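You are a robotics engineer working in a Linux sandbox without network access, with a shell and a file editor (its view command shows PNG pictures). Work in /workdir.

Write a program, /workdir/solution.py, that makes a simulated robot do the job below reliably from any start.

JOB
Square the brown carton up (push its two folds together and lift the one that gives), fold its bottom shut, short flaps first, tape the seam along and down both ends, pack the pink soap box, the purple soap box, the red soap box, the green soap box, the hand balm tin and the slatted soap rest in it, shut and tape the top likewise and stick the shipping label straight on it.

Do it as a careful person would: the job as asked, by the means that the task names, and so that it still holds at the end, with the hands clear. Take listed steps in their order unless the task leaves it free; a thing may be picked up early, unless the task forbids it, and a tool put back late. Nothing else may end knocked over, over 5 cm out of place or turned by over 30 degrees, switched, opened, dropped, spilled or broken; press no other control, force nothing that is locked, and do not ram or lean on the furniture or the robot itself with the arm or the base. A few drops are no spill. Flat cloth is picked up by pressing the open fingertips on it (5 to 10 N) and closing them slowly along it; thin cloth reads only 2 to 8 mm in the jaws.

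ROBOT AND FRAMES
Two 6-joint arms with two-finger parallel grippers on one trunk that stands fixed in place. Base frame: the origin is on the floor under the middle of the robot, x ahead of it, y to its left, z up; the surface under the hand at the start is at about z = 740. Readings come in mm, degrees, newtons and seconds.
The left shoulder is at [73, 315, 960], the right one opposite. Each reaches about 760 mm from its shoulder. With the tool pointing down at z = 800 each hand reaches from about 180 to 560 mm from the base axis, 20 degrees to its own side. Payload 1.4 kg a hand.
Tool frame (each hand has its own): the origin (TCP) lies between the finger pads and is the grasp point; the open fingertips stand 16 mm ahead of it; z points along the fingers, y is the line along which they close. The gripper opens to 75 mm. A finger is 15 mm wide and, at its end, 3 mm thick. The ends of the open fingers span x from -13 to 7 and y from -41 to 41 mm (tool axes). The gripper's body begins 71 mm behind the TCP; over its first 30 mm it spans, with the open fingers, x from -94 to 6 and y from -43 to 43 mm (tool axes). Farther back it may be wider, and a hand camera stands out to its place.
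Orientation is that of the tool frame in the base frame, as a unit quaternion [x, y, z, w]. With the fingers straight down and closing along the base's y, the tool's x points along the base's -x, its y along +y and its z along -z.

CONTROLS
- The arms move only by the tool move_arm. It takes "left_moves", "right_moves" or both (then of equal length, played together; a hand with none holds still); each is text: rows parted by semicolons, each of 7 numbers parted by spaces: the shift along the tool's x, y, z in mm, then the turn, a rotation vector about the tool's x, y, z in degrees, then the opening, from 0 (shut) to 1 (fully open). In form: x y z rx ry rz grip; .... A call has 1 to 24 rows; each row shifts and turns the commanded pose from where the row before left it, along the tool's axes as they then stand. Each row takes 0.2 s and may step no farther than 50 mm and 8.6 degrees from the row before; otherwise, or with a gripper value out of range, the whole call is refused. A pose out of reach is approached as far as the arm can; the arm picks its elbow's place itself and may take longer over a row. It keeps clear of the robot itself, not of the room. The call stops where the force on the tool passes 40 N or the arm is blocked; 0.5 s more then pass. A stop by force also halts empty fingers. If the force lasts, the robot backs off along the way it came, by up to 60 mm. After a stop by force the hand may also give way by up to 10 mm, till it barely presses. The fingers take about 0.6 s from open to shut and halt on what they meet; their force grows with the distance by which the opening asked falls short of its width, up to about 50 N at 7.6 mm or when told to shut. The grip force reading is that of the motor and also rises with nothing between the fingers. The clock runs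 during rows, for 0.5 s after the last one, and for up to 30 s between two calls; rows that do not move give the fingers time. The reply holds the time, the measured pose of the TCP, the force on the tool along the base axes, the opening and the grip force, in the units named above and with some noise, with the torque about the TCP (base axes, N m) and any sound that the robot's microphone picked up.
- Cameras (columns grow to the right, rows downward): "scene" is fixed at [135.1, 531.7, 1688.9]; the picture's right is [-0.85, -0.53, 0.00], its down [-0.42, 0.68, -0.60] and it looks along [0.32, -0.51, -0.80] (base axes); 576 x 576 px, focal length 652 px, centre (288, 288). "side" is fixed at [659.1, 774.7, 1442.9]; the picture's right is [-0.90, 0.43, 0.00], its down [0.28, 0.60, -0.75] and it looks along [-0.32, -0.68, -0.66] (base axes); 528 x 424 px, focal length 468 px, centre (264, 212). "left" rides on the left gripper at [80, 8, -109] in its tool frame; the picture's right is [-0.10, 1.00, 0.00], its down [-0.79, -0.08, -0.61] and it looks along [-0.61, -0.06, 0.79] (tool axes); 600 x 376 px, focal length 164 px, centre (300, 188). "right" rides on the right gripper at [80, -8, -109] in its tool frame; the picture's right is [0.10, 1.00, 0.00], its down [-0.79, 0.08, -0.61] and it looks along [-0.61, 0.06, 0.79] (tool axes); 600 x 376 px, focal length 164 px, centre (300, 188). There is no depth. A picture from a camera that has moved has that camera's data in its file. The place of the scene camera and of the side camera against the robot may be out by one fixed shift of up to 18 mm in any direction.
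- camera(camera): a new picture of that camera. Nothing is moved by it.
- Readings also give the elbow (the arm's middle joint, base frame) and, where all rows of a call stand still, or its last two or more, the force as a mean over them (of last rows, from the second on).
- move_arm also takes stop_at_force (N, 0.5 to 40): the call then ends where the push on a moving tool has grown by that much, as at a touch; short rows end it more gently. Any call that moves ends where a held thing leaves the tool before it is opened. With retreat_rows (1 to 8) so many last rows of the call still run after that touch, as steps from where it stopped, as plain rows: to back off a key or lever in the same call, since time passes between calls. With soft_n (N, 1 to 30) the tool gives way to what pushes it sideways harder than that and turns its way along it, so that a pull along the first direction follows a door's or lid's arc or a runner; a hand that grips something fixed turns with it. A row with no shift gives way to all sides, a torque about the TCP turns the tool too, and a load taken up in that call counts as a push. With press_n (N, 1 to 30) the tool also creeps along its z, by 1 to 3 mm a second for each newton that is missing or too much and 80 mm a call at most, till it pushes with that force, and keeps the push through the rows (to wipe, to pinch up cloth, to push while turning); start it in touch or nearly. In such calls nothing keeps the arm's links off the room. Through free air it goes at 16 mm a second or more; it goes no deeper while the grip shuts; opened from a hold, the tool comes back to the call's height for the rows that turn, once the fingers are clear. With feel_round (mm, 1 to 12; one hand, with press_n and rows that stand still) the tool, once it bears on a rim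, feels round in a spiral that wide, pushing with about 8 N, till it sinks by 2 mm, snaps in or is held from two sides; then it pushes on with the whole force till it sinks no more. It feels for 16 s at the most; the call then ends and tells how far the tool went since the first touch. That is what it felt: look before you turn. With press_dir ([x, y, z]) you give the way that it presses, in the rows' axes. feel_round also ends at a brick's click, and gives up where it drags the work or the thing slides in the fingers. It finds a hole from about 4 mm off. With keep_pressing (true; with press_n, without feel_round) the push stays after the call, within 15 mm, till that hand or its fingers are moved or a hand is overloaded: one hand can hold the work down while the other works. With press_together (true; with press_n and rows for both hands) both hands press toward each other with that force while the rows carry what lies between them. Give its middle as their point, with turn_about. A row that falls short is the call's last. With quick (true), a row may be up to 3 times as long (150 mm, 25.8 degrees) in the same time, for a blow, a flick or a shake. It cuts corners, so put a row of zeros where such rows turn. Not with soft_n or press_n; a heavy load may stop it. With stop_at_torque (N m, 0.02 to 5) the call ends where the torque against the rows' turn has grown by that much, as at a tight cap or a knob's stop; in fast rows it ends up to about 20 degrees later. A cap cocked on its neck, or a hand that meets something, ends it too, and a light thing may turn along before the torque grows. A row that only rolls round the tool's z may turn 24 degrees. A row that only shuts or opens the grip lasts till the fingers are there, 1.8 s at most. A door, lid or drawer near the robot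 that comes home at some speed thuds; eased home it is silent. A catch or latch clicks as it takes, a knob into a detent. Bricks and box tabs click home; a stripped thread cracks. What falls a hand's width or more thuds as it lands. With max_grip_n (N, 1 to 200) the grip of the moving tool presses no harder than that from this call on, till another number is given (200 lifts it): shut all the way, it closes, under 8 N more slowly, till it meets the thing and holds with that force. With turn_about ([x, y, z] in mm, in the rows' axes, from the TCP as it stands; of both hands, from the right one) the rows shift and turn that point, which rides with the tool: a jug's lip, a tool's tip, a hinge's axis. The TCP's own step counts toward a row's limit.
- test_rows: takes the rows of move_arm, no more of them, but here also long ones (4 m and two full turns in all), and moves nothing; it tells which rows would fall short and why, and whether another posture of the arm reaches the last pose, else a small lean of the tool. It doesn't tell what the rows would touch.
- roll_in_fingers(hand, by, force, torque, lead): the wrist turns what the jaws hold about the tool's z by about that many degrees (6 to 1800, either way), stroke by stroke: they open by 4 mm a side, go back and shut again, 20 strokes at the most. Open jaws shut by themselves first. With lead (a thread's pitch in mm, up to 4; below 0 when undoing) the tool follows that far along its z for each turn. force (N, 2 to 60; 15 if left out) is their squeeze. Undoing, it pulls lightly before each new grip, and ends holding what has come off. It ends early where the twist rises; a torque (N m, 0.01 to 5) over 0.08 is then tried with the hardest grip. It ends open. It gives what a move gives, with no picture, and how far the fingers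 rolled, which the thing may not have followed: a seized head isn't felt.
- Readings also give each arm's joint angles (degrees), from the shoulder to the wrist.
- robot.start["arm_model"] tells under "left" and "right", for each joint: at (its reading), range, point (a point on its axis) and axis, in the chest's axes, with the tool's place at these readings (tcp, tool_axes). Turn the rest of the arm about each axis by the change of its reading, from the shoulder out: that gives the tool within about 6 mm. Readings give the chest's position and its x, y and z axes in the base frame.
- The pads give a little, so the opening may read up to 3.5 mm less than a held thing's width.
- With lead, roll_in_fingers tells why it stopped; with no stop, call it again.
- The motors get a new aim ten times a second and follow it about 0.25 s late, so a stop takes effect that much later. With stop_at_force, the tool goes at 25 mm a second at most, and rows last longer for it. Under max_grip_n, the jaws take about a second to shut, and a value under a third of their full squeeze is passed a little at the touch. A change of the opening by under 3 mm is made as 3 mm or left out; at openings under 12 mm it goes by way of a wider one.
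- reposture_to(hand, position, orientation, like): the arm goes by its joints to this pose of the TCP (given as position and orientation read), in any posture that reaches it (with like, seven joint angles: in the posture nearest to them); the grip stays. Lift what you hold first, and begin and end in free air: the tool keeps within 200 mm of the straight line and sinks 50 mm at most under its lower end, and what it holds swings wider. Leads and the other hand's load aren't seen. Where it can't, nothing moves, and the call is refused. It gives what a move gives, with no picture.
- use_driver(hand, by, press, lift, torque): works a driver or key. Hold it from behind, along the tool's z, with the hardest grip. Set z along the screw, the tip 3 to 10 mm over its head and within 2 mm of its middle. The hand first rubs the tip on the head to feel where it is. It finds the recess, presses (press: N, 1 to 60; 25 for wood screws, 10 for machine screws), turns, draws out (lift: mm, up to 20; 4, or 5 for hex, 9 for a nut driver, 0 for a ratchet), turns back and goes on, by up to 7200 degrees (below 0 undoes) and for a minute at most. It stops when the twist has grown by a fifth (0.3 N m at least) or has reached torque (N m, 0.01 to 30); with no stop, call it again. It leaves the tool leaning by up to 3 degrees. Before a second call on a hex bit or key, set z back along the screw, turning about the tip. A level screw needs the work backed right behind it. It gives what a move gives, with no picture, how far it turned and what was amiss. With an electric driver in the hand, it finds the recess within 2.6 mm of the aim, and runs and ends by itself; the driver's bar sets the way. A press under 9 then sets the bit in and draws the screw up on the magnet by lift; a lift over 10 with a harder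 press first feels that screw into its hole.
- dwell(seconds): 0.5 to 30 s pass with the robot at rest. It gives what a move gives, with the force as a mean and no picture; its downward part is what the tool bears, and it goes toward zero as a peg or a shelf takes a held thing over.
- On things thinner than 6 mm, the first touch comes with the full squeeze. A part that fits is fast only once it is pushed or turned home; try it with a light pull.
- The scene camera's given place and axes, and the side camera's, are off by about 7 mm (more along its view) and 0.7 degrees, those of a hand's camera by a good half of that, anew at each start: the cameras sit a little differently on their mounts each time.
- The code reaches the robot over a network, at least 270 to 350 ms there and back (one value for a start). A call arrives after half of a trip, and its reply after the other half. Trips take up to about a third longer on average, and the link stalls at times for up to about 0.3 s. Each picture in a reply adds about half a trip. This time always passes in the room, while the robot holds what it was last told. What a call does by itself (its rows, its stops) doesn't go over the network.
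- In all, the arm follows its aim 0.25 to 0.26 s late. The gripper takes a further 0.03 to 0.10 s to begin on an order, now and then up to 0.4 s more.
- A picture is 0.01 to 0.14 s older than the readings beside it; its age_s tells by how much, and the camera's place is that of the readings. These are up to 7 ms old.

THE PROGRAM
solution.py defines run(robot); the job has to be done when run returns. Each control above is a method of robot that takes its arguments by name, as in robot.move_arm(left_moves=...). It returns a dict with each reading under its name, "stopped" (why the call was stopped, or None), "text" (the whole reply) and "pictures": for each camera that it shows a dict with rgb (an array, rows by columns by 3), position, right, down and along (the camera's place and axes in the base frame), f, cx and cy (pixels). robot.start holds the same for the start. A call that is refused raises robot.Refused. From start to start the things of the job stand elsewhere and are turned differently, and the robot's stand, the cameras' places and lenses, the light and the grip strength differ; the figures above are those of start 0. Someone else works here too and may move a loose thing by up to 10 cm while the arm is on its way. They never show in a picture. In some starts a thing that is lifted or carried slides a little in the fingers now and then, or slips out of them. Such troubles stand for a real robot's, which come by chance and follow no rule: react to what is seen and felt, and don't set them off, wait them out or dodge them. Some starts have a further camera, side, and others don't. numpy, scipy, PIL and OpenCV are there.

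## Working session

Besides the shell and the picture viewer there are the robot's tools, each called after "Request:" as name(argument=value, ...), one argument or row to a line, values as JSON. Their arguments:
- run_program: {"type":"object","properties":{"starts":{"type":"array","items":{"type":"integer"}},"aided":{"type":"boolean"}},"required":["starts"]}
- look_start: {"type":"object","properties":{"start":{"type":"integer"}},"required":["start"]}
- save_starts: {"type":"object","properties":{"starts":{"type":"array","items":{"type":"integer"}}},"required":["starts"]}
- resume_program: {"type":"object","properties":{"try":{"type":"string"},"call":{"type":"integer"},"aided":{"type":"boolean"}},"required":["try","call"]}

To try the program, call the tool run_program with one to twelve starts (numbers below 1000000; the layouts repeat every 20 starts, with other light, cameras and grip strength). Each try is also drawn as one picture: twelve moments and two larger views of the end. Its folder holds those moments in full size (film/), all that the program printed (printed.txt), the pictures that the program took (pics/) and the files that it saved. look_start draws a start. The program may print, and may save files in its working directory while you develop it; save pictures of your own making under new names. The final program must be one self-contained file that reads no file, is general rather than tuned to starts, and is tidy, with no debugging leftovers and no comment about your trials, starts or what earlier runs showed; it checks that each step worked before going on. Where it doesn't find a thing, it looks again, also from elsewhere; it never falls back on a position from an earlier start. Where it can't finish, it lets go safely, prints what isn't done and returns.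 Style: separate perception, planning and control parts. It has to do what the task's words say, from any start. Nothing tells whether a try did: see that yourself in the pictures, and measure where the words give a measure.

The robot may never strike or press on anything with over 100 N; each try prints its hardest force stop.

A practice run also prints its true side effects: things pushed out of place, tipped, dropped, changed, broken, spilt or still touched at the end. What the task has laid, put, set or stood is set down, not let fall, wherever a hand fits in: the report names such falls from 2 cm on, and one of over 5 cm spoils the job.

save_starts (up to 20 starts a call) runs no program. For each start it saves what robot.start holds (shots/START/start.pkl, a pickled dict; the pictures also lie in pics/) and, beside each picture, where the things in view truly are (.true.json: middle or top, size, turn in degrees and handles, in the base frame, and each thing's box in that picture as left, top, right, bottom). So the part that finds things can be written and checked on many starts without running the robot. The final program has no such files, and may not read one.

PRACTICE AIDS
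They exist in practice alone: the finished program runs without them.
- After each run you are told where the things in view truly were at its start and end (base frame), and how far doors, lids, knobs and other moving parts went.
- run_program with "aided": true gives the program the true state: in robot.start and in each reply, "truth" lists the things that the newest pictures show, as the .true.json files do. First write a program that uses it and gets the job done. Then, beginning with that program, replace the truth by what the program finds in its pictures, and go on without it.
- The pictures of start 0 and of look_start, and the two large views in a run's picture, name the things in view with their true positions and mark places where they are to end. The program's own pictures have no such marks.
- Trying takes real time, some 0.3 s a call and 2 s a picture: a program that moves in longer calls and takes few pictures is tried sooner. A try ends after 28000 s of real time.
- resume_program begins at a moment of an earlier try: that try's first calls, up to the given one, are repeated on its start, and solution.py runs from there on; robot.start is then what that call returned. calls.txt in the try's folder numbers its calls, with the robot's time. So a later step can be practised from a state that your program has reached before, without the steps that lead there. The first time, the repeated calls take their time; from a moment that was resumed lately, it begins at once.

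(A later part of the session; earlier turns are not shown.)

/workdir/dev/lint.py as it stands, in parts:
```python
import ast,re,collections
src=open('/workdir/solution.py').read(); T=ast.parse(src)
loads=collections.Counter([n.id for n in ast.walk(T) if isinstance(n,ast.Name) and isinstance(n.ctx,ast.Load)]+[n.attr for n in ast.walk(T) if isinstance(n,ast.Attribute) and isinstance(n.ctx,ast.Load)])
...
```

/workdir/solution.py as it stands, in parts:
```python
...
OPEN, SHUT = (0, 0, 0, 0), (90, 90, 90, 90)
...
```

```bash
cd /workdir && cat dr; ./dr 2>&1 | tail -30; ./mk final; python3 - <<'EOF'
import re
s=open('/workdir/solution.py').read()
print(len(s.splitlines()), max(len(l) for l in s.splitlines()), 'DEV' in s, 'log(' in s, 'open(' in re.sub(r'def open_|OPEN','',s), 'truth' in s)
EOF
```

```text
#!/bin/bash
cd /workdir; (python3 dev/dryrun.py 0 1 2 3 4 5 6 7 8 9 > tmp/d1.txt 2>&1 & python3 dev/dryrun.py 10 11 12 13 14 15 16 17 18 19 > tmp/d2.txt 2>&1; wait); cat tmp/d1.txt tmp/d2.txt | cut -c1-260
0 | fold_long_f m-0 g99 a27 | fetch_gun m-0 g4to a36 | tape_seam m-0 g2to a16 | tape_seam m10 g2to a15 | 512s
1 | fold_long_f m-0 g99 a27 | fetch_gun m-0 g4to a44 | tape_seam m-0 g1to a16 | tape_seam m10 g1to a18 | 512s
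2 | fold_long_f m-0 g99 a27 | fetch_gun m-0 g4to a50 | tape_seam m-0 g1to a16 | tape_seam m10 g2to a15 | 536s
3 | fold_long_f m-0 g99 a27 | fetch_gun m-0 g4to a36 | tape_seam m-0 g1to a16 | tape_seam m10 g1to a18 | 513s
4 | fetch_gun m6 g5to a38 | tape_seam m4 g2to a16 | tape_seam m10 g2to a15 | stick_label m3 g-3la a62 | 529s
5 | fold_long_f m-0 g99 a27 | fetch_gun m-0 g4to a38 | tape_seam m-0 g2to a16 | tape_seam m10 g2to a18 | stick_label m1 g-3la a61 | 521s
6 | fetch_gun m15 g4to a52 | tape_seam m10 g1to a23 | tape_seam m10 g1to a15 | return_gun m10 g2to a99 | 536s
7 | square_up m10 g0ro a94 | fetch_gun m10 g4to a39 | tape_seam m10 g1to a23 | tape_seam m10 g1to a15 | 547s
8 | fold_long_f m-0 g99 a27 | fetch_gun m-0 g3to a37 | tape_seam m-0 g0to a16 | tape_seam m10 g-0to a15 | 514s
9 | fold_long_f m-0 g99 a27 | fetch_gun m-0 g4to a48 | tape_seam m-0 g1to a20 | tape_seam m10 g1to a15 | 528s
from left carton sight_gun run_tape 20 11 11
to right robot peel_label stick_label 2 6 10
from right wall bring_gun sight_gun 6 10 12
to right wall peel_label stick_label 1 6 6
from right wall lay_label stick_label 2 -2 6
10 | fold_long_f m-0 g99 a27 | fetch_gun m-0 g3to a50 | tape_seam m-0 g1to a16 | tape_seam m10 g1to a15 | 510s
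11 | fold_long_f m-0 g99 a27 | fetch_gun m-0 g3to a38 | tape_seam m-0 g0to a16 | tape_seam m10 g1to a18 | return_gun m2 g6to a99 | 520s
12 | fold_long_f m-0 g99 a27 | fetch_gun m-0 g4to a40 | tape_seam m-0 g2to a16 | tape_seam m10 g2to a18 | 524s
13 | fold_long_f m-0 g99 a27 | fetch_gun m-0 g3to a41 | tape_seam m-0 g1to a20 | tape_seam m10 g1to a18 | 511s
14 | fetch_gun m4 g5to a38 | tape_seam m10 g2to a23 | tape_seam m10 g2to a15 | return_gun m3 g7to a99 | 543s
15 | fold_long_f m-0 g99 a27 | fetch_gun m-0 g4to a38 | tape_seam m-0 g1to a16 | pack the sl m13 g5go a90 | tape_seam m10 g1to a18 | 514s
16 | fetch_gun m3 g4to a39 | tape_seam m10 g2to a19 | tape_seam m10 g-4ro a19 | stick_label m3 g-2la a65 | 547s
17 | square_up m10 g-1ro a93 | stand_up m5 g1ro a99 | fetch_gun m4 g5to a39 | tape_seam m10 g2to a23 | tape_seam m10 g2to a15 | 543s
18 | fold_long_f m-0 g99 a27 | fetch_gun m-0 g3to a41 | tape_seam m-0 g1to a20 | tape_seam m10 g1to a18 | 515s
19 | fold_long_f m-0 g99 a27 | fetch_gun m-0 g4to a36 | tape_seam m-0 g1to a16 | tape_seam m10 g1to a18 | 521s
from left carton sight_gun run_tape 20 11 11
from right wall bring_gun sight_gun 2 12 12
to right robot peel_label stick_label 2 8 12
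to right robot tumble stand_up 2 7 8
2612 122 False False False False
```

Request:
run_program(
  starts=[400,402,404,406,407,410,411,412,415,416,417,419],
  aided=false,
)

```text
start 400: the program ran to its end; ended at 1221 s after 571 calls; force stops 0; side effects: none; picture: runs/096_start400/film.png
truly, at the start (base frame, mm): brown carton middle [391.0, 51.0, 742.0], turned -97.0 degrees; pink soap box middle [347.0, 330.0, 766.0], turned -83.0 degrees; brown carton inside top [347.0, 57.0, 823.0], turned -97.0 degrees; purple soap box middle [353.0, 240.0, 766.0], turned -85.0 degrees; red soap box middle [459.0, 338.0, 766.0], turned -87.0 degrees; green soap box middle [466.0, 249.0, 766.0], turned -89.0 degrees; hand balm tin middle [559.0, 348.0, 763.0], turned -86.0 degrees; slatted soap rest middle [582.0, 257.0, 760.0], turned 4.0 degrees; shipping label middle [484.0, -468.0, 826.0], turned -102.0 degrees; brown carton back bottom flap middle [280.0, -96.0, 751.0], turned to 0.0 degrees (shut 90.0, open 0.0); brown carton front bottom flap middle [301.0, 63.0, 742.0], turned to 0.0 degrees (shut 90.0, open 0.0); brown carton left bottom flap middle [308.0, 92.0, 748.0], turned to 0.0 degrees (shut 90.0, open 0.0); brown carton back wall middle [371.0, -107.0, 751.0], turned to 178.0 degrees (shut 90.0, open 0.0); order board middle [463.0, 293.0, 745.0], turned -86.0 degrees; brown carton left wall middle [395.0, 81.0, 748.0], turned to 2.0 degrees (shut 90.0, open 0.0); brown carton back top flap middle [462.0, -119.0, 751.0], turned to 0.0 degrees (shut 90.0, open 0.0)
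truly, at the end (base frame, mm): brown carton middle [473.0, -84.0, 792.0], turned -148.0 degrees; pink soap box middle [469.0, 12.0, 763.0], turned -60.0 degrees; purple soap box middle [394.0, -44.0, 763.0], turned 120.0 degrees; red soap box middle [473.0, 13.0, 794.0], turned -60.0 degrees; green soap box middle [392.0, -43.0, 794.0], turned 120.0 degrees; hand balm tin middle [477.0, 16.0, 821.0], turned -45.0 degrees; slatted soap rest middle [388.0, -46.0, 819.0], turned -149.0 degrees; shipping label middle [446.0, -40.0, 845.0], turned -59.0 degrees; red tape gun middle [463.0, -330.0, 780.0], turned -13.0 degrees; packing tool board middle [463.0, -400.0, 745.0], turned -102.0 degrees; order board middle [463.0, 293.0, 745.0], turned -86.0 degrees; label feeder middle [509.0, -474.0, 788.0], turned -102.0 degrees; brown carton right top flap middle [370.0, -52.0, 839.0], turned to 90.0 degrees (shut 90.0, open 0.0); brown carton right wall middle [335.0, -73.0, 792.0], turned to 89.9 degrees (shut 90.0, open 0.0); brown carton front top flap middle [452.0, -50.0, 843.0], turned to 90.3 degrees (shut 90.0, open 0.0); brown carton back wall middle [387.0, 55.0, 792.0], turned to 90.1 degrees (shut 90.0, open 0.0)
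truly, parts that move: brown carton back bottom flap turns from 90 (shut) to 0 (open) degrees: 0 at the start, -18.9 to 90.3 on the way, 90 at the end; brown carton front bottom flap turns from 90 (shut) to 0 (open) degrees: 0 at the start, -4 to 90.4 on the way, 90 at the end; brown carton left bottom flap turns from 90 (shut) to 0 (open) degrees: 0 at the start, 0 to 155.1 on the way, 89.7 at the end; brown carton back wall turns from 90 (shut) to 0 (open) degrees: 178 at the start, 45 to 178 on the way, 90.1 at the end; brown carton left wall turns from 90 (shut) to 0 (open) degrees: 2 at the start, 2 to 135 on the way, 89.9 at the end; brown carton back top flap turns from 90 (shut) to 0 (open) degrees: 0 at the start, -0.4 to 90.3 on the way, 90.2 at the end; brown carton front top flap turns from 90 (shut) to 0 (open) degrees: 0 at the start, -3.7 to 90.3 on the way, 90.3 at the end; brown carton right wall turns from 90 (shut) to 0 (open) degrees: 2 at the start, 2 to 135 on the way, 89.9 at the end
pack the slatted soap rest: the slatted soap rest isn't in the fingers
pack the slatted soap rest: the slatted soap rest has been moved
pack the slatted soap rest: the slatted soap rest isn't in the fingers
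The carton is packed, taped and labelled.

start 402: the program ran to its end; ended at 1232 s after 592 calls; force stops 0; side effects: none; picture: runs/096_start402/film.png
truly, at the start (base frame, mm): brown carton middle [372.0, 50.0, 742.0], turned -90.0 degrees; pink soap box middle [360.0, 291.0, 766.0], turned -28.0 degrees; brown carton inside top [327.0, 50.0, 823.0], turned -90.0 degrees; purple soap box middle [437.0, 245.0, 766.0], turned -30.0 degrees; red soap box middle [418.0, 388.0, 766.0], turned -32.0 degrees; green soap box middle [495.0, 342.0, 766.0], turned -34.0 degrees; hand balm tin middle [467.0, 475.0, 763.0], turned -31.0 degrees; slatted soap rest middle [555.0, 441.0, 760.0], turned 59.0 degrees; shipping label middle [428.0, -465.0, 826.0], turned -86.0 degrees; brown carton front bottom flap middle [281.0, 50.0, 742.0], turned to 0.0 degrees (shut 90.0, open 0.0); brown carton left bottom flap middle [285.0, 80.0, 748.0], turned to 0.0 degrees (shut 90.0, open 0.0); brown carton back bottom flap middle [281.0, -110.0, 751.0], turned to 0.0 degrees (shut 90.0, open 0.0); brown carton left wall middle [372.0, 80.0, 748.0], turned to 2.0 degrees (shut 90.0, open 0.0); brown carton back wall middle [372.0, -110.0, 751.0], turned to 178.0 degrees (shut 90.0, open 0.0); brown carton front top flap middle [463.0, 50.0, 742.0], turned to 0.0 degrees (shut 90.0, open 0.0); brown carton left top flap middle [459.0, 80.0, 748.0], turned to 0.0 degrees (shut 90.0, open 0.0)
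truly, at the end (base frame, mm): brown carton middle [481.0, -74.0, 792.0], turned -153.0 degrees; pink soap box middle [482.0, 21.0, 763.0], turned -65.0 degrees; purple soap box middle [402.0, -28.0, 763.0], turned 115.0 degrees; red soap box middle [487.0, 20.0, 794.0], turned -65.0 degrees; hand balm tin middle [493.0, 21.0, 821.0], turned 10.0 degrees; slatted soap rest middle [408.0, -28.0, 819.0], turned -153.0 degrees; shipping label middle [427.0, 24.0, 845.0], turned -63.0 degrees; red tape gun middle [380.0, -331.0, 780.0], turned 4.0 degrees; packing tool board middle [388.0, -405.0, 745.0], turned -86.0 degrees; label feeder middle [454.0, -463.0, 788.0], turned -86.0 degrees; order board middle [456.0, 365.0, 745.0], turned -31.0 degrees; brown carton back wall middle [406.0, 71.0, 792.0], turned to 90.1 degrees (shut 90.0, open 0.0); brown carton right top flap middle [380.0, -34.0, 839.0], turned to 89.9 degrees (shut 90.0, open 0.0); brown carton right wall middle [344.0, -52.0, 792.0], turned to 89.9 degrees (shut 90.0, open 0.0); brown carton back top flap middle [425.0, 35.0, 843.0], turned to 90.2 degrees (shut 90.0, open 0.0); brown carton front top flap middle [462.0, -38.0, 843.0], turned to 90.2 degrees (shut 90.0, open 0.0)
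truly, parts that move: brown carton front bottom flap turns from 90 (shut) to 0 (open) degrees: 0 at the start, -1.6 to 90.3 on the way, 90 at the end; brown carton left bottom flap turns from 90 (shut) to 0 (open) degrees: 0 at the start, 0 to 151.4 on the way, 89.7 at the end; brown carton back bottom flap turns from 90 (shut) to 0 (open) degrees: 0 at the start, -18.7 to 90.4 on the way, 90 at the end; brown carton left wall turns from 90 (shut) to 0 (open) degrees: 2 at the start, 2 to 135 on the way, 89.9 at the end; brown carton back wall turns from 90 (shut) to 0 (open) degrees: 178 at the start, 45 to 178 on the way, 90.1 at the end; brown carton front top flap turns from 90 (shut) to 0 (open) degrees: 0 at the start, -6.8 to 90.3 on the way, 90.2 at the end; brown carton left top flap turns from 90 (shut) to 0 (open) degrees: 0 at the start, 0 to 90.1 on the way, 89.9 at the end; brown carton back top flap turns from 90 (shut) to 0 (open) degrees: 0 at the start, 0 to 90.3 on the way, 90.2 at the end
pack the pink soap box: the pink soap box has been moved
pack the purple soap box: a move ended early (stopped in row 3 (left hand): the held thing left the tool; the commanded pose is now the measured one)
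The purple soap box slipped out of the fingers.
pack the red soap box: a move ended early (stopped in row 1 (left hand): the held thing left the tool; the commanded pose is now the measured one)
The red soap box slipped out of the fingers.
The carton is packed, taped and labelled.

start 404: the program ran to its end; ended at 1130 s after 527 calls; force stops 0; side effects: none; picture: runs/096_start404/film.png
truly, at the start (base frame, mm): brown carton middle [372.0, 150.0, 742.0], turned -90.0 degrees; pink soap box middle [503.0, 585.0, 766.0], turned -159.0 degrees; brown carton inside top [327.0, 150.0, 823.0], turned -90.0 degrees; purple soap box middle [418.0, 558.0, 766.0], turned -161.0 degrees; red soap box middle [538.0, 478.0, 766.0], turned -163.0 degrees; green soap box middle [452.0, 450.0, 766.0], turned -165.0 degrees; hand balm tin middle [570.0, 383.0, 763.0], turned -162.0 degrees; slatted soap rest middle [488.0, 340.0, 760.0], turned -72.0 degrees; shipping label middle [450.0, -354.0, 826.0], turned -90.0 degrees; brown carton back bottom flap middle [281.0, -10.0, 751.0], turned to 0.0 degrees (shut 90.0, open 0.0); brown carton back wall middle [372.0, -10.0, 751.0], turned to 178.0 degrees (shut 90.0, open 0.0); brown carton front bottom flap middle [281.0, 150.0, 742.0], turned to 0.0 degrees (shut 90.0, open 0.0); brown carton left bottom flap middle [285.0, 180.0, 748.0], turned to 0.0 degrees (shut 90.0, open 0.0); brown carton left wall middle [372.0, 180.0, 748.0], turned to 2.0 degrees (shut 90.0, open 0.0); brown carton back top flap middle [463.0, -10.0, 751.0], turned to 0.0 degrees (shut 90.0, open 0.0); brown carton front top flap middle [463.0, 150.0, 742.0], turned to 0.0 degrees (shut 90.0, open 0.0)
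truly, at the end (base frame, mm): brown carton middle [469.0, -97.0, 792.0], turned -150.0 degrees; pink soap box middle [464.0, 1.0, 763.0], turned 117.0 degrees; purple soap box middle [388.0, -52.0, 763.0], turned -62.0 degrees; red soap box middle [470.0, 0.0, 794.0], turned -63.0 degrees; green soap box middle [383.0, -52.0, 794.0], turned 119.0 degrees; hand balm tin middle [475.0, 4.0, 821.0], turned -123.0 degrees; slatted soap rest middle [394.0, -48.0, 819.0], turned -151.0 degrees; shipping label middle [447.0, -60.0, 845.0], turned -61.0 degrees; label feeder middle [478.0, -354.0, 788.0], turned -90.0 degrees; packing tool board middle [417.0, -292.0, 745.0], turned -90.0 degrees; red tape gun middle [416.0, -217.0, 780.0], turned 1.0 degrees; brown carton right top flap middle [366.0, -60.0, 839.0], turned to 89.9 degrees (shut 90.0, open 0.0); brown carton right wall middle [331.0, -80.0, 792.0], turned to 89.9 degrees (shut 90.0, open 0.0); order board middle [495.0, 464.0, 745.0], turned -162.0 degrees; brown carton front top flap middle [449.0, -61.0, 843.0], turned to 90.2 degrees (shut 90.0, open 0.0); brown carton back wall middle [388.0, 46.0, 792.0], turned to 90.1 degrees (shut 90.0, open 0.0)
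truly, parts that move: brown carton back bottom flap turns from 90 (shut) to 0 (open) degrees: 0 at the start, -18.9 to 90.4 on the way, 90 at the end; brown carton back wall turns from 90 (shut) to 0 (open) degrees: 178 at the start, 45 to 178 on the way, 90.1 at the end; brown carton front bottom flap turns from 90 (shut) to 0 (open) degrees: 0 at the start, -2.4 to 90.4 on the way, 90 at the end; brown carton left bottom flap turns from 90 (shut) to 0 (open) degrees: 0 at the start, 0 to 155.1 on the way, 89.7 at the end; brown carton left wall turns from 90 (shut) to 0 (open) degrees: 2 at the start, 2 to 135 on the way, 89.9 at the end; brown carton back top flap turns from 90 (shut) to 0 (open) degrees: 0 at the start, -0.6 to 90.3 on the way, 90.2 at the end; brown carton front top flap turns from 90 (shut) to 0 (open) degrees: 0 at the start, -3.7 to 90.3 on the way, 90.2 at the end; brown carton right bottom flap turns from 90 (shut) to 0 (open) degrees: -0 at the start, -0 to 156.3 on the way, 89.8 at the end
The carton is packed, taped and labelled.

start 406: the program ran to its end; ended at 1193 s after 558 calls; force stops 0; side effects: none; picture: runs/096_start406/film.png
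truly, at the start (base frame, mm): brown carton middle [316.0, 65.0, 742.0], turned -87.0 degrees; pink soap box middle [261.0, 390.0, 766.0], turned -102.0 degrees; brown carton inside top [271.0, 63.0, 823.0], turned -87.0 degrees; purple soap box middle [238.0, 303.0, 766.0], turned -104.0 degrees; red soap box middle [370.0, 361.0, 766.0], turned -106.0 degrees; green soap box middle [347.0, 274.0, 766.0], turned -108.0 degrees; hand balm tin middle [467.0, 338.0, 763.0], turned -105.0 degrees; slatted soap rest middle [459.0, 245.0, 760.0], turned -15.0 degrees; shipping label middle [429.0, -464.0, 826.0], turned -72.0 degrees; brown carton front bottom flap middle [225.0, 60.0, 742.0], turned to 0.0 degrees (shut 90.0, open 0.0); brown carton left bottom flap middle [227.0, 90.0, 748.0], turned to 0.0 degrees (shut 90.0, open 0.0); brown carton left wall middle [314.0, 95.0, 748.0], turned to 2.0 degrees (shut 90.0, open 0.0); brown carton back bottom flap middle [234.0, -99.0, 751.0], turned to 0.0 degrees (shut 90.0, open 0.0); brown carton back wall middle [325.0, -94.0, 751.0], turned to 178.0 degrees (shut 90.0, open 0.0); brown carton left top flap middle [402.0, 100.0, 748.0], turned to 0.0 degrees (shut 90.0, open 0.0); brown carton front top flap middle [407.0, 70.0, 742.0], turned to 0.0 degrees (shut 90.0, open 0.0)
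truly, at the end (base frame, mm): brown carton middle [460.0, -71.0, 792.0], turned -152.0 degrees; pink soap box middle [458.0, 23.0, 763.0], turned -64.0 degrees; purple soap box middle [385.0, -22.0, 763.0], turned 117.0 degrees; red soap box middle [462.0, 24.0, 794.0], turned -64.0 degrees; green soap box middle [388.0, -25.0, 794.0], turned 116.0 degrees; slatted soap rest middle [388.0, -21.0, 819.0], turned -154.0 degrees; shipping label middle [404.0, 25.0, 845.0], turned -63.0 degrees; red tape gun middle [365.0, -342.0, 780.0], turned 19.0 degrees; order board middle [359.0, 318.0, 745.0], turned -105.0 degrees; packing tool board middle [377.0, -416.0, 745.0], turned -72.0 degrees; label feeder middle [453.0, -457.0, 788.0], turned -72.0 degrees; brown carton back wall middle [384.0, 74.0, 792.0], turned to 90.1 degrees (shut 90.0, open 0.0); brown carton back top flap middle [403.0, 38.0, 843.0], turned to 90.2 degrees (shut 90.0, open 0.0); brown carton right top flap middle [359.0, -32.0, 839.0], turned to 90.0 degrees (shut 90.0, open 0.0); brown carton right wall middle [323.0, -50.0, 792.0], turned to 89.9 degrees (shut 90.0, open 0.0); brown carton front top flap middle [441.0, -35.0, 843.0], turned to 90.2 degrees (shut 90.0, open 0.0)
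truly, parts that move: brown carton front bottom flap turns from 90 (shut) to 0 (open) degrees: 0 at the start, -3.3 to 90.4 on the way, 90 at the end; brown carton left bottom flap turns from 90 (shut) to 0 (open) degrees: 0 at the start, 0 to 155.7 on the way, 89.7 at the end; brown carton left wall turns from 90 (shut) to 0 (open) degrees: 2 at the start, 2 to 135 on the way, 89.9 at the end; brown carton back bottom flap turns from 90 (shut) to 0 (open) degrees: 0 at the start, -13.5 to 90.3 on the way, 90 at the end; brown carton back wall turns from 90 (shut) to 0 (open) degrees: 178 at the start, 45 to 178 on the way, 90.1 at the end; brown carton left top flap turns from 90 (shut) to 0 (open) degrees: 0 at the start, 0 to 92.5 on the way, 90 at the end; brown carton front top flap turns from 90 (shut) to 0 (open) degrees: 0 at the start, -5.9 to 90.3 on the way, 90.2 at the end; brown carton back top flap turns from 90 (shut) to 0 (open) degrees: 0 at the start, -0.3 to 90.3 on the way, 90.2 at the end
The carton is packed, taped and labelled.

start 407: the program ran to its end; ended at 896 s after 422 calls; force stops 0; side effects: none; picture: runs/096_start407/film.png
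truly, at the start (base frame, mm): brown carton middle [293.0, 27.0, 742.0], turned -97.0 degrees; pink soap box middle [250.0, 331.0, 766.0], turned -78.0 degrees; brown carton inside top [248.0, 32.0, 823.0], turned -97.0 degrees; purple soap box middle [264.0, 242.0, 766.0], turned -80.0 degrees; red soap box middle [362.0, 348.0, 766.0], turned -82.0 degrees; green soap box middle [376.0, 260.0, 766.0], turned -84.0 degrees; hand balm tin middle [460.0, 366.0, 763.0], turned -81.0 degrees; slatted soap rest middle [490.0, 278.0, 760.0], turned 9.0 degrees; shipping label middle [429.0, -467.0, 826.0], turned -79.0 degrees; brown carton left wall middle [296.0, 57.0, 748.0], turned to 2.0 degrees (shut 90.0, open 0.0); brown carton left bottom flap middle [210.0, 67.0, 748.0], turned to 0.0 degrees (shut 90.0, open 0.0); brown carton front bottom flap middle [202.0, 38.0, 742.0], turned to 0.0 degrees (shut 90.0, open 0.0); brown carton left top flap middle [383.0, 46.0, 748.0], turned to 0.0 degrees (shut 90.0, open 0.0); brown carton front top flap middle [383.0, 16.0, 742.0], turned to 0.0 degrees (shut 90.0, open 0.0); brown carton back wall middle [273.0, -132.0, 751.0], turned to 178.0 degrees (shut 90.0, open 0.0); brown carton back bottom flap middle [182.0, -121.0, 751.0], turned to 0.0 degrees (shut 90.0, open 0.0)
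truly, at the end (base frame, mm): brown carton middle [315.0, 53.0, 792.0], turned 60.0 degrees; pink soap box middle [360.0, -23.0, 763.0], turned 149.0 degrees; purple soap box middle [406.0, 54.0, 763.0], turned -30.0 degrees; red soap box middle [362.0, 348.0, 766.0], turned -82.0 degrees; green soap box middle [389.0, 286.0, 766.0], turned -84.0 degrees; hand balm tin middle [460.0, 366.0, 763.0], turned -81.0 degrees; slatted soap rest middle [490.0, 278.0, 760.0], turned 9.0 degrees; shipping label middle [429.0, -467.0, 826.0], turned -79.0 degrees; red tape gun middle [361.0, -344.0, 780.0], turned 11.0 degrees; order board middle [369.0, 304.0, 745.0], turned -81.0 degrees; packing tool board middle [382.0, -413.0, 745.0], turned -79.0 degrees; label feeder middle [454.0, -462.0, 788.0], turned -79.0 degrees; brown carton left top flap middle [331.0, -82.0, 880.0], turned to 1.1 degrees (shut 90.0, open 0.0); brown carton right top flap middle [443.0, 109.0, 880.0], turned to 1.2 degrees (shut 90.0, open 0.0); brown carton front top flap middle [315.0, 53.0, 884.0], turned to -0.2 degrees (shut 90.0, open 0.0); brown carton left wall middle [331.0, -83.0, 792.0], turned to 88.3 degrees (shut 90.0, open 0.0)
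truly, parts that move: brown carton left wall turns from 90 (shut) to 0 (open) degrees: 2 at the start, 2 to 135 on the way, 88.3 at the end; brown carton left bottom flap turns from 90 (shut) to 0 (open) degrees: 0 at the start, 0 to 156.4 on the way, 90 at the end; brown carton front bottom flap turns from 90 (shut) to 0 (open) degrees: 0 at the start, -0.7 to 90.4 on the way, 90.3 at the end; brown carton left top flap turns from 90 (shut) to 0 (open) degrees: 0 at the start, 0 to 5.6 on the way, 1.1 at the end; brown carton front top flap turns from 90 (shut) to 0 (open) degrees: 0 at the start, -0.7 to 1.1 on the way, -0.2 at the end; brown carton back wall turns from 90 (shut) to 0 (open) degrees: 178 at the start, 45 to 178 on the way, 91.7 at the end; brown carton back bottom flap turns from 90 (shut) to 0 (open) degrees: 0 at the start, -19.5 to 90.4 on the way, 90.3 at the end; brown carton back top flap turns from 90 (shut) to 0 (open) degrees: 0 at the start, -0.5 to 3 on the way, 1.1 at the end
pack the red soap box: the fingers came down on something
pack the red soap box: the fingers came down on something
pack the red soap box: the fingers came down on something
pack the red soap box: the fingers came down on something
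pack the red soap box: the fingers came down on something
Not done: pack the red soap box, pack the green soap box, pack the hand balm tin, pack the slatted soap rest, hold and fold over, turn to tape, fold long flaps, tape seam, return gun, turn to label, stick label

start 410: the program ran to its end; ended at 1101 s after 525 calls; force stops 0; side effects: none; picture: runs/096_start410/film.png
truly, at the start (base frame, mm): pink soap box middle [332.0, 313.0, 766.0], turned -84.0 degrees; brown carton inside top [361.0, 22.0, 823.0], turned -90.0 degrees; purple soap box middle [337.0, 223.0, 766.0], turned -86.0 degrees; red soap box middle [445.0, 320.0, 766.0], turned -88.0 degrees; green soap box middle [450.0, 230.0, 766.0], turned -90.0 degrees; hand balm tin middle [545.0, 328.0, 763.0], turned -87.0 degrees; slatted soap rest middle [566.0, 237.0, 760.0], turned 3.0 degrees; shipping label middle [542.0, -474.0, 826.0], turned -91.0 degrees; brown carton back bottom flap middle [314.0, -138.0, 751.0], turned to 0.0 degrees (shut 90.0, open 0.0); brown carton front bottom flap middle [314.0, 22.0, 742.0], turned to 0.0 degrees (shut 90.0, open 0.0); brown carton left bottom flap middle [318.0, 52.0, 748.0], turned to 0.0 degrees (shut 90.0, open 0.0); brown carton back wall middle [406.0, -138.0, 751.0], turned to 178.0 degrees (shut 90.0, open 0.0); brown carton left wall middle [406.0, 52.0, 748.0], turned to 2.0 degrees (shut 90.0, open 0.0); brown carton right wall middle [405.0, -168.0, 745.0], turned to 2.0 degrees (shut 90.0, open 0.0); order board middle [447.0, 275.0, 745.0], turned -87.0 degrees; brown carton back top flap middle [497.0, -138.0, 751.0], turned to 0.0 degrees (shut 90.0, open 0.0)
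truly, at the end (base frame, mm): brown carton middle [456.0, -70.0, 792.0], turned -153.0 degrees; pink soap box middle [460.0, 21.0, 763.0], turned -65.0 degrees; brown carton inside top [419.0, 3.0, 748.0], turned -153.0 degrees; purple soap box middle [380.0, -27.0, 763.0], turned 115.0 degrees; red soap box middle [462.0, 22.0, 794.0], turned -66.0 degrees; green soap box middle [381.0, -24.0, 794.0], turned 115.0 degrees; hand balm tin middle [471.0, 26.0, 821.0], turned -51.0 degrees; slatted soap rest middle [380.0, -25.0, 819.0], turned -156.0 degrees; shipping label middle [402.0, 31.0, 845.0], turned -64.0 degrees; order board middle [447.0, 275.0, 745.0], turned -87.0 degrees; red tape gun middle [509.0, -337.0, 780.0], turned 0.0 degrees; packing tool board middle [508.0, -412.0, 745.0], turned -91.0 degrees; brown carton right top flap middle [355.0, -29.0, 839.0], turned to 89.9 degrees (shut 90.0, open 0.0); brown carton back wall middle [382.0, 76.0, 792.0], turned to 90.1 degrees (shut 90.0, open 0.0); brown carton right wall middle [319.0, -48.0, 792.0], turned to 89.9 degrees (shut 90.0, open 0.0); brown carton back top flap middle [400.0, 39.0, 843.0], turned to 90.2 degrees (shut 90.0, open 0.0)
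truly, parts that move: brown carton back bottom flap turns from 90 (shut) to 0 (open) degrees: 0 at the start, -8.5 to 90.4 on the way, 90 at the end; brown carton front bottom flap turns from 90 (shut) to 0 (open) degrees: 0 at the start, -1.8 to 90.3 on the way, 90 at the end; brown carton left bottom flap turns from 90 (shut) to 0 (open) degrees: 0 at the start, 0 to 154.7 on the way, 89.7 at the end; brown carton back wall turns from 90 (shut) to 0 (open) degrees: 178 at the start, 45 to 178 on the way, 90.1 at the end; brown carton left wall turns from 90 (shut) to 0 (open) degrees: 2 at the start, 2 to 135 on the way, 89.9 at the end; brown carton right wall turns from 90 (shut) to 0 (open) degrees: 2 at the start, 2 to 135 on the way, 89.9 at the end; brown carton back top flap turns from 90 (shut) to 0 (open) degrees: 0 at the start, -0.4 to 90.3 on the way, 90.2 at the end; brown carton front top flap turns from 90 (shut) to 0 (open) degrees: 0 at the start, -4.7 to 90.3 on the way, 90.2 at the end
The carton is packed, taped and labelled.

start 411: the program ran to its end; ended at 752 s after 345 calls; force stops 0; side effects: none; picture: runs/096_start411/film.png
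truly, at the start (base frame, mm): brown carton middle [448.0, 121.0, 742.0], turned -101.0 degrees; pink soap box middle [396.0, 411.0, 766.0], turned -92.0 degrees; brown carton inside top [404.0, 129.0, 823.0], turned -101.0 degrees; purple soap box middle [388.0, 321.0, 766.0], turned -94.0 degrees; red soap box middle [508.0, 401.0, 766.0], turned -96.0 degrees; green soap box middle [500.0, 311.0, 766.0], turned -98.0 degrees; hand balm tin middle [608.0, 394.0, 763.0], turned -95.0 degrees; slatted soap rest middle [616.0, 301.0, 760.0], turned -5.0 degrees; shipping label middle [589.0, -420.0, 826.0], turned -83.0 degrees; brown carton back bottom flap middle [327.0, -18.0, 751.0], turned to 0.0 degrees (shut 90.0, open 0.0); brown carton back wall middle [416.0, -36.0, 751.0], turned to 178.0 degrees (shut 90.0, open 0.0); brown carton front bottom flap middle [359.0, 139.0, 742.0], turned to 0.0 degrees (shut 90.0, open 0.0); order board middle [504.0, 356.0, 745.0], turned -95.0 degrees; brown carton left bottom flap middle [369.0, 168.0, 748.0], turned to 0.0 degrees (shut 90.0, open 0.0); brown carton back top flap middle [506.0, -54.0, 751.0], turned to 0.0 degrees (shut 90.0, open 0.0); brown carton left wall middle [454.0, 150.0, 748.0], turned to 2.0 degrees (shut 90.0, open 0.0)
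truly, at the end (base frame, mm): brown carton middle [302.0, 51.0, 792.0], turned 60.0 degrees; pink soap box middle [411.0, 384.0, 766.0], turned -93.0 degrees; purple soap box middle [388.0, 321.0, 766.0], turned -94.0 degrees; red soap box middle [508.0, 401.0, 766.0], turned -96.0 degrees; green soap box middle [500.0, 311.0, 766.0], turned -98.0 degrees; hand balm tin middle [608.0, 394.0, 763.0], turned -95.0 degrees; slatted soap rest middle [616.0, 301.0, 760.0], turned -5.0 degrees; shipping label middle [589.0, -420.0, 826.0], turned -83.0 degrees; brown carton left top flap middle [319.0, -84.0, 880.0], turned to 0.1 degrees (shut 90.0, open 0.0); brown carton right top flap middle [430.0, 109.0, 880.0], turned to 1.3 degrees (shut 90.0, open 0.0); brown carton front top flap middle [302.0, 51.0, 884.0], turned to 0.2 degrees (shut 90.0, open 0.0); order board middle [504.0, 356.0, 745.0], turned -95.0 degrees; brown carton left wall middle [319.0, -84.0, 792.0], turned to 87.6 degrees (shut 90.0, open 0.0); brown carton right wall middle [431.0, 110.0, 792.0], turned to 87.6 degrees (shut 90.0, open 0.0); red tape gun middle [532.0, -298.0, 780.0], turned 5.0 degrees; packing tool board middle [547.0, -363.0, 745.0], turned -83.0 degrees
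truly, parts that move: brown carton back bottom flap turns from 90 (shut) to 0 (open) degrees: 0 at the start, -14.5 to 90.3 on the way, 90.3 at the end; brown carton back wall turns from 90 (shut) to 0 (open) degrees: 178 at the start, 45 to 178 on the way, 92.4 at the end; brown carton front bottom flap turns from 90 (shut) to 0 (open) degrees: 0 at the start, -3.6 to 90.3 on the way, 90.2 at the end; brown carton left bottom flap turns from 90 (shut) to 0 (open) degrees: 0 at the start, 0 to 153.6 on the way, 90 at the end; brown carton back top flap turns from 90 (shut) to 0 (open) degrees: 0 at the start, -0.3 to 1.8 on the way, 1.2 at the end; brown carton left wall turns from 90 (shut) to 0 (open) degrees: 2 at the start, 2 to 135 on the way, 87.6 at the end; brown carton right bottom flap turns from 90 (shut) to 0 (open) degrees: -0 at the start, -0 to 155.3 on the way, 90 at the end; brown carton right wall turns from 90 (shut) to 0 (open) degrees: 2 at the start, 2 to 135 on the way, 87.6 at the end
pack the pink soap box: the pink soap box has been moved
pack the pink soap box: the fingers came down on something
pack the pink soap box: the fingers came down on something
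pack the pink soap box: the fingers came down on something
pack the pink soap box: the fingers came down on something
Not done: pack the pink soap box, pack the purple soap box, pack the red soap box, pack the green soap box, pack the hand balm tin, pack the slatted soap rest, hold and fold over, turn to tape, fold long flaps, tape seam, return gun, turn to label, stick label

start 412: the program ran to its end; ended at 1169 s after 544 calls; force stops 0; side effects: none; picture: runs/096_start412/film.png
truly, at the start (base frame, mm): brown carton middle [400.0, 53.0, 742.0], turned -87.0 degrees; pink soap box middle [391.0, 263.0, 766.0], turned -11.0 degrees; brown carton inside top [355.0, 50.0, 823.0], turned -87.0 degrees; purple soap box middle [478.0, 241.0, 766.0], turned -13.0 degrees; red soap box middle [418.0, 372.0, 766.0], turned -15.0 degrees; green soap box middle [506.0, 351.0, 766.0], turned -17.0 degrees; hand balm tin middle [441.0, 470.0, 763.0], turned -14.0 degrees; slatted soap rest middle [534.0, 463.0, 760.0], turned 76.0 degrees; shipping label middle [470.0, -470.0, 826.0], turned -93.0 degrees; brown carton front bottom flap middle [308.0, 48.0, 742.0], turned to 0.0 degrees (shut 90.0, open 0.0); brown carton back bottom flap middle [317.0, -112.0, 751.0], turned to 0.0 degrees (shut 90.0, open 0.0); brown carton left bottom flap middle [311.0, 78.0, 748.0], turned to 0.0 degrees (shut 90.0, open 0.0); order board middle [462.0, 361.0, 745.0], turned -14.0 degrees; brown carton back wall middle [409.0, -107.0, 751.0], turned to 178.0 degrees (shut 90.0, open 0.0); brown carton left wall middle [398.0, 83.0, 748.0], turned to 2.0 degrees (shut 90.0, open 0.0); brown carton left top flap middle [485.0, 88.0, 748.0], turned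 to 0.0 degrees (shut 90.0, open 0.0)
truly, at the end (base frame, mm): brown carton middle [468.0, -32.0, 792.0], turned -148.0 degrees; pink soap box middle [465.0, 60.0, 763.0], turned 119.0 degrees; brown carton inside top [425.0, 37.0, 748.0], turned -148.0 degrees; red soap box middle [467.0, 58.0, 794.0], turned -61.0 degrees; green soap box middle [390.0, 6.0, 794.0], turned 119.0 degrees; hand balm tin middle [480.0, 65.0, 821.0], turned 29.0 degrees; slatted soap rest middle [393.0, 5.0, 819.0], turned -150.0 degrees; shipping label middle [404.0, 65.0, 845.0], turned -59.0 degrees; red tape gun middle [449.0, -330.0, 780.0], turned -4.0 degrees; packing tool board middle [439.0, -407.0, 745.0], turned -93.0 degrees; order board middle [462.0, 361.0, 745.0], turned -14.0 degrees; label feeder middle [496.0, -472.0, 788.0], turned -93.0 degrees; brown carton back wall middle [383.0, 107.0, 792.0], turned to 90.1 degrees (shut 90.0, open 0.0); brown carton back top flap middle [404.0, 72.0, 843.0], turned to 90.2 degrees (shut 90.0, open 0.0); brown carton left top flap middle [486.0, 75.0, 839.0], turned to 89.9 degrees (shut 90.0, open 0.0); brown carton right top flap middle [365.0, 0.0, 839.0], turned to 89.9 degrees (shut 90.0, open 0.0)
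truly, parts that move: brown carton front bottom flap turns from 90 (shut) to 0 (open) degrees: 0 at the start, -1.9 to 90.4 on the way, 90 at the end; brown carton back bottom flap turns from 90 (shut) to 0 (open) degrees: 0 at the start, -18.6 to 90.4 on the way, 90 at the end; brown carton left bottom flap turns from 90 (shut) to 0 (open) degrees: 0 at the start, 0 to 156.5 on the way, 89.7 at the end; brown carton back wall turns from 90 (shut) to 0 (open) degrees: 178 at the start, 45 to 178 on the way, 90.1 at the end; brown carton left wall turns from 90 (shut) to 0 (open) degrees: 2 at the start, 2 to 135 on the way, 89.9 at the end; brown carton left top flap turns from 90 (shut) to 0 (open) degrees: 0 at the start, 0 to 90 on the way, 89.9 at the end; brown carton front top flap turns from 90 (shut) to 0 (open) degrees: 0 at the start, -8.9 to 90.3 on the way, 90.2 at the end; brown carton back top flap turns from 90 (shut) to 0 (open) degrees: 0 at the start, 0 to 90.3 on the way, 90.2 at the end
pack the pink soap box: a move ended early (stopped in row 3 (left hand): the held thing left the tool; the commanded pose is now the measured one)
The pink soap box slipped out of the fingers.
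The carton is packed, taped and labelled.

start 415: the program ran to its end; ended at 1110 s after 529 calls; force stops 0; side effects: none; picture: runs/096_start415/film.png
truly, at the start (base frame, mm): brown carton middle [405.0, 62.0, 742.0], turned -89.0 degrees; pink soap box middle [498.0, 246.0, 766.0], turned 12.0 degrees; brown carton inside top [360.0, 62.0, 823.0], turned -89.0 degrees; purple soap box middle [587.0, 260.0, 766.0], turned 10.0 degrees; red soap box middle [480.0, 358.0, 766.0], turned 8.0 degrees; green soap box middle [569.0, 372.0, 766.0], turned 6.0 degrees; hand balm tin middle [463.0, 457.0, 763.0], turned 9.0 degrees; slatted soap rest middle [551.0, 486.0, 760.0], turned 99.0 degrees; shipping label middle [489.0, -464.0, 826.0], turned -101.0 degrees; brown carton back bottom flap middle [315.0, -98.0, 751.0], turned to 0.0 degrees (shut 90.0, open 0.0); brown carton front bottom flap middle [314.0, 62.0, 742.0], turned to 0.0 degrees (shut 90.0, open 0.0); brown carton left bottom flap middle [317.0, 92.0, 748.0], turned to 0.0 degrees (shut 90.0, open 0.0); order board middle [525.0, 365.0, 745.0], turned 9.0 degrees; brown carton back wall middle [406.0, -97.0, 751.0], turned to 178.0 degrees (shut 90.0, open 0.0); brown carton left wall middle [405.0, 93.0, 748.0], turned to 2.0 degrees (shut 90.0, open 0.0); brown carton back top flap middle [498.0, -97.0, 751.0], turned to 0.0 degrees (shut 90.0, open 0.0)
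truly, at the end (base frame, mm): brown carton middle [476.0, -21.0, 792.0], turned -151.0 degrees; pink soap box middle [479.0, 71.0, 763.0], turned 117.0 degrees; brown carton inside top [437.0, 50.0, 748.0], turned -151.0 degrees; purple soap box middle [397.0, 22.0, 763.0], turned -63.0 degrees; red soap box middle [482.0, 71.0, 794.0], turned 117.0 degrees; green soap box middle [405.0, 24.0, 794.0], turned 117.0 degrees; shipping label middle [417.0, 77.0, 845.0], turned -62.0 degrees; red tape gun middle [474.0, -321.0, 780.0], turned -10.0 degrees; packing tool board middle [466.0, -396.0, 745.0], turned -101.0 degrees; brown carton back wall middle [397.0, 122.0, 792.0], turned to 90.1 degrees (shut 90.0, open 0.0); brown carton back top flap middle [417.0, 86.0, 843.0], turned to 90.2 degrees (shut 90.0, open 0.0); label feeder middle [514.0, -468.0, 788.0], turned -101.0 degrees; order board middle [525.0, 365.0, 745.0], turned 9.0 degrees; brown carton left top flap middle [499.0, 85.0, 839.0], turned to 89.9 degrees (shut 90.0, open 0.0); brown carton right top flap middle [374.0, 15.0, 839.0], turned to 90.0 degrees (shut 90.0, open 0.0); brown carton back bottom flap middle [417.0, 86.0, 742.0], turned to 90.0 degrees (shut 90.0, open 0.0)
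truly, parts that move: brown carton back bottom flap turns from 90 (shut) to 0 (open) degrees: 0 at the start, -13.2 to 90.4 on the way, 90 at the end; brown carton front bottom flap turns from 90 (shut) to 0 (open) degrees: 0 at the start, -0.5 to 90.4 on the way, 90 at the end; brown carton left bottom flap turns from 90 (shut) to 0 (open) degrees: 0 at the start, 0 to 154.9 on the way, 89.7 at the end; brown carton back wall turns from 90 (shut) to 0 (open) degrees: 178 at the start, 45 to 178 on the way, 90.1 at the end; brown carton left wall turns from 90 (shut) to 0 (open) degrees: 2 at the start, 2 to 135 on the way, 89.9 at the end; brown carton back top flap turns from 90 (shut) to 0 (open) degrees: 0 at the start, -0.5 to 90.3 on the way, 90.2 at the end; brown carton front top flap turns from 90 (shut) to 0 (open) degrees: 0 at the start, -3.4 to 90.3 on the way, 90.2 at the end; brown carton right wall turns from 90 (shut) to 0 (open) degrees: 2 at the start, 2 to 135 on the way, 89.9 at the end
The carton is packed, taped and labelled.

start 416: the program ran to its end; ended at 1163 s after 563 calls; force stops 0; side effects: none; picture: runs/096_start416/film.png
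truly, at the start (base frame, mm): brown carton middle [315.0, 25.0, 742.0], turned -93.0 degrees; pink soap box middle [281.0, 357.0, 766.0], turned -102.0 degrees; brown carton inside top [271.0, 27.0, 823.0], turned -93.0 degrees; purple soap box middle [258.0, 270.0, 766.0], turned -104.0 degrees; red soap box middle [390.0, 328.0, 766.0], turned -106.0 degrees; green soap box middle [367.0, 241.0, 766.0], turned -108.0 degrees; hand balm tin middle [487.0, 304.0, 763.0], turned -105.0 degrees; slatted soap rest middle [478.0, 211.0, 760.0], turned -15.0 degrees; shipping label middle [374.0, -492.0, 826.0], turned -97.0 degrees; order board middle [378.0, 284.0, 745.0], turned -105.0 degrees; brown carton front bottom flap middle [224.0, 29.0, 742.0], turned to 0.0 degrees (shut 90.0, open 0.0); brown carton left bottom flap middle [229.0, 59.0, 748.0], turned to 0.0 degrees (shut 90.0, open 0.0); brown carton left wall middle [317.0, 55.0, 748.0], turned to 2.0 degrees (shut 90.0, open 0.0); brown carton back bottom flap middle [216.0, -131.0, 751.0], turned to 0.0 degrees (shut 90.0, open 0.0); brown carton back wall middle [307.0, -135.0, 751.0], turned to 178.0 degrees (shut 90.0, open 0.0); brown carton front top flap middle [406.0, 20.0, 742.0], turned to 0.0 degrees (shut 90.0, open 0.0)
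truly, at the end (base frame, mm): brown carton middle [462.0, -71.0, 792.0], turned -150.0 degrees; pink soap box middle [462.0, 25.0, 763.0], turned -62.0 degrees; purple soap box middle [388.0, -24.0, 763.0], turned 118.0 degrees; red soap box middle [465.0, 26.0, 794.0], turned -62.0 degrees; green soap box middle [385.0, -26.0, 794.0], turned 118.0 degrees; hand balm tin middle [474.0, 31.0, 821.0], turned -63.0 degrees; slatted soap rest middle [388.0, -24.0, 819.0], turned -150.0 degrees; shipping label middle [431.0, -29.0, 845.0], turned -62.0 degrees; red tape gun middle [352.0, -351.0, 780.0], turned -7.0 degrees; packing tool board middle [347.0, -426.0, 745.0], turned -97.0 degrees; order board middle [378.0, 284.0, 745.0], turned -105.0 degrees; label feeder middle [399.0, -495.0, 788.0], turned -98.0 degrees; brown carton right top flap middle [359.0, -35.0, 839.0], turned to 89.9 degrees (shut 90.0, open 0.0); brown carton back wall middle [381.0, 71.0, 792.0], turned to 90.1 degrees (shut 90.0, open 0.0); brown carton right wall middle [324.0, -55.0, 792.0], turned to 89.9 degrees (shut 90.0, open 0.0); brown carton back top flap middle [401.0, 36.0, 843.0], turned to 90.2 degrees (shut 90.0, open 0.0)
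truly, parts that move: brown carton front bottom flap turns from 90 (shut) to 0 (open) degrees: 0 at the start, -0.1 to 90.4 on the way, 90 at the end; brown carton left bottom flap turns from 90 (shut) to 0 (open) degrees: 0 at the start, 0 to 156.2 on the way, 89.7 at the end; brown carton left wall turns from 90 (shut) to 0 (open) degrees: 2 at the start, 2 to 135 on the way, 89.9 at the end; brown carton back bottom flap turns from 90 (shut) to 0 (open) degrees: 0 at the start, -13.7 to 90.4 on the way, 90 at the end; brown carton back wall turns from 90 (shut) to 0 (open) degrees: 178 at the start, 45 to 178 on the way, 90.1 at the end; brown carton front top flap turns from 90 (shut) to 0 (open) degrees: 0 at the start, -2.5 to 90.3 on the way, 90.2 at the end; brown carton left top flap turns from 90 (shut) to 0 (open) degrees: 0 at the start, 0 to 90 on the way, 89.9 at the end; brown carton back top flap turns from 90 (shut) to 0 (open) degrees: 0 at the start, -0.7 to 90.3 on the way, 90.2 at the end
The carton is packed, taped and labelled.

start 417: the program ran to its end; ended at 1316 s after 637 calls; force stops 0; side effects: none; picture: runs/096_start417/film.png
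truly, at the start (base frame, mm): brown carton middle [288.0, 27.0, 742.0], turned -96.0 degrees; pink soap box middle [263.0, 332.0, 766.0], turned -85.0 degrees; brown carton inside top [244.0, 32.0, 823.0], turned -96.0 degrees; purple soap box middle [266.0, 242.0, 766.0], turned -87.0 degrees; red soap box middle [375.0, 336.0, 766.0], turned -89.0 degrees; green soap box middle [379.0, 246.0, 766.0], turned -91.0 degrees; hand balm tin middle [475.0, 343.0, 763.0], turned -88.0 degrees; slatted soap rest middle [495.0, 251.0, 760.0], turned 2.0 degrees; shipping label middle [399.0, -460.0, 826.0], turned -100.0 degrees; brown carton left wall middle [291.0, 57.0, 748.0], turned to 2.0 degrees (shut 90.0, open 0.0); order board middle [377.0, 291.0, 745.0], turned -88.0 degrees; brown carton back wall middle [271.0, -132.0, 751.0], turned to 178.0 degrees (shut 90.0, open 0.0); brown carton front bottom flap middle [197.0, 37.0, 742.0], turned to 0.0 degrees (shut 90.0, open 0.0); brown carton left bottom flap middle [204.0, 67.0, 748.0], turned to 0.0 degrees (shut 90.0, open 0.0); brown carton front top flap middle [379.0, 18.0, 742.0], turned to 0.0 degrees (shut 90.0, open 0.0); brown carton left top flap middle [378.0, 48.0, 748.0], turned to 0.0 degrees (shut 90.0, open 0.0)
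truly, at the end (base frame, mm): brown carton middle [444.0, -40.0, 792.0], turned -152.0 degrees; pink soap box middle [447.0, 56.0, 763.0], turned -64.0 degrees; brown carton inside top [406.0, 32.0, 748.0], turned -152.0 degrees; purple soap box middle [366.0, 7.0, 763.0], turned 116.0 degrees; red soap box middle [442.0, 53.0, 794.0], turned -64.0 degrees; green soap box middle [365.0, 4.0, 794.0], turned 116.0 degrees; hand balm tin middle [452.0, 56.0, 821.0], turned -19.0 degrees; slatted soap rest middle [368.0, 5.0, 819.0], turned -154.0 degrees; shipping label middle [392.0, 58.0, 845.0], turned -63.0 degrees; red tape gun middle [386.0, -321.0, 780.0], turned -9.0 degrees; packing tool board middle [375.0, -393.0, 745.0], turned -100.0 degrees; label feeder middle [425.0, -465.0, 788.0], turned -100.0 degrees; order board middle [377.0, 291.0, 745.0], turned -88.0 degrees; brown carton back wall middle [368.0, 105.0, 792.0], turned to 90.1 degrees (shut 90.0, open 0.0); brown carton back top flap middle [387.0, 69.0, 843.0], turned to 90.2 degrees (shut 90.0, open 0.0); brown carton left top flap middle [469.0, 66.0, 839.0], turned to 89.9 degrees (shut 90.0, open 0.0)
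truly, parts that move: brown carton left wall turns from 90 (shut) to 0 (open) degrees: 2 at the start, 2 to 135 on the way, 89.9 at the end; brown carton back wall turns from 90 (shut) to 0 (open) degrees: 178 at the start, 45 to 178 on the way, 90.1 at the end; brown carton front bottom flap turns from 90 (shut) to 0 (open) degrees: 0 at the start, -1.5 to 90.4 on the way, 90 at the end; brown carton left bottom flap turns from 90 (shut) to 0 (open) degrees: 0 at the start, 0 to 156.7 on the way, 89.7 at the end; brown carton front top flap turns from 90 (shut) to 0 (open) degrees: 0 at the start, -6.7 to 90.3 on the way, 90.2 at the end; brown carton left top flap turns from 90 (shut) to 0 (open) degrees: 0 at the start, 0 to 90.4 on the way, 89.9 at the end; brown carton back bottom flap turns from 90 (shut) to 0 (open) degrees: 0 at the start, -9 to 90.3 on the way, 90 at the end; brown carton back top flap turns from 90 (shut) to 0 (open) degrees: 0 at the start, -0.3 to 90.3 on the way, 90.2 at the end
pack the hand balm tin: a move ended early (stopped in row 3 (left hand): the held thing left the tool; the commanded pose is now the measured one)
The hand balm tin slipped out of the fingers.
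tape seam: the tape didn't go down the end in one strip
The carton is packed, taped and labelled.

start 419: the program ran to its end; ended at 1234 s after 595 calls; force stops 0; side effects: none; picture: runs/096_start419/film.png
truly, at the start (base frame, mm): brown carton middle [389.0, 21.0, 742.0], turned -82.0 degrees; pink soap box middle [371.0, 317.0, 766.0], turned -79.0 degrees; brown carton inside top [345.0, 14.0, 823.0], turned -82.0 degrees; purple soap box middle [383.0, 228.0, 766.0], turned -81.0 degrees; red soap box middle [483.0, 332.0, 766.0], turned -83.0 degrees; green soap box middle [495.0, 243.0, 766.0], turned -85.0 degrees; hand balm tin middle [582.0, 347.0, 763.0], turned -82.0 degrees; slatted soap rest middle [610.0, 258.0, 760.0], turned 8.0 degrees; shipping label middle [496.0, -463.0, 826.0], turned -95.0 degrees; brown carton front bottom flap middle [299.0, 8.0, 742.0], turned to 0.0 degrees (shut 90.0, open 0.0); brown carton left bottom flap middle [298.0, 38.0, 748.0], turned to 0.0 degrees (shut 90.0, open 0.0); brown carton back bottom flap middle [321.0, -151.0, 751.0], turned to 0.0 degrees (shut 90.0, open 0.0); brown carton left wall middle [385.0, 51.0, 748.0], turned to 2.0 degrees (shut 90.0, open 0.0); brown carton back wall middle [412.0, -137.0, 751.0], turned to 178.0 degrees (shut 90.0, open 0.0); order board middle [489.0, 287.0, 745.0], turned -82.0 degrees; brown carton left top flap middle [471.0, 63.0, 748.0], turned to 0.0 degrees (shut 90.0, open 0.0)
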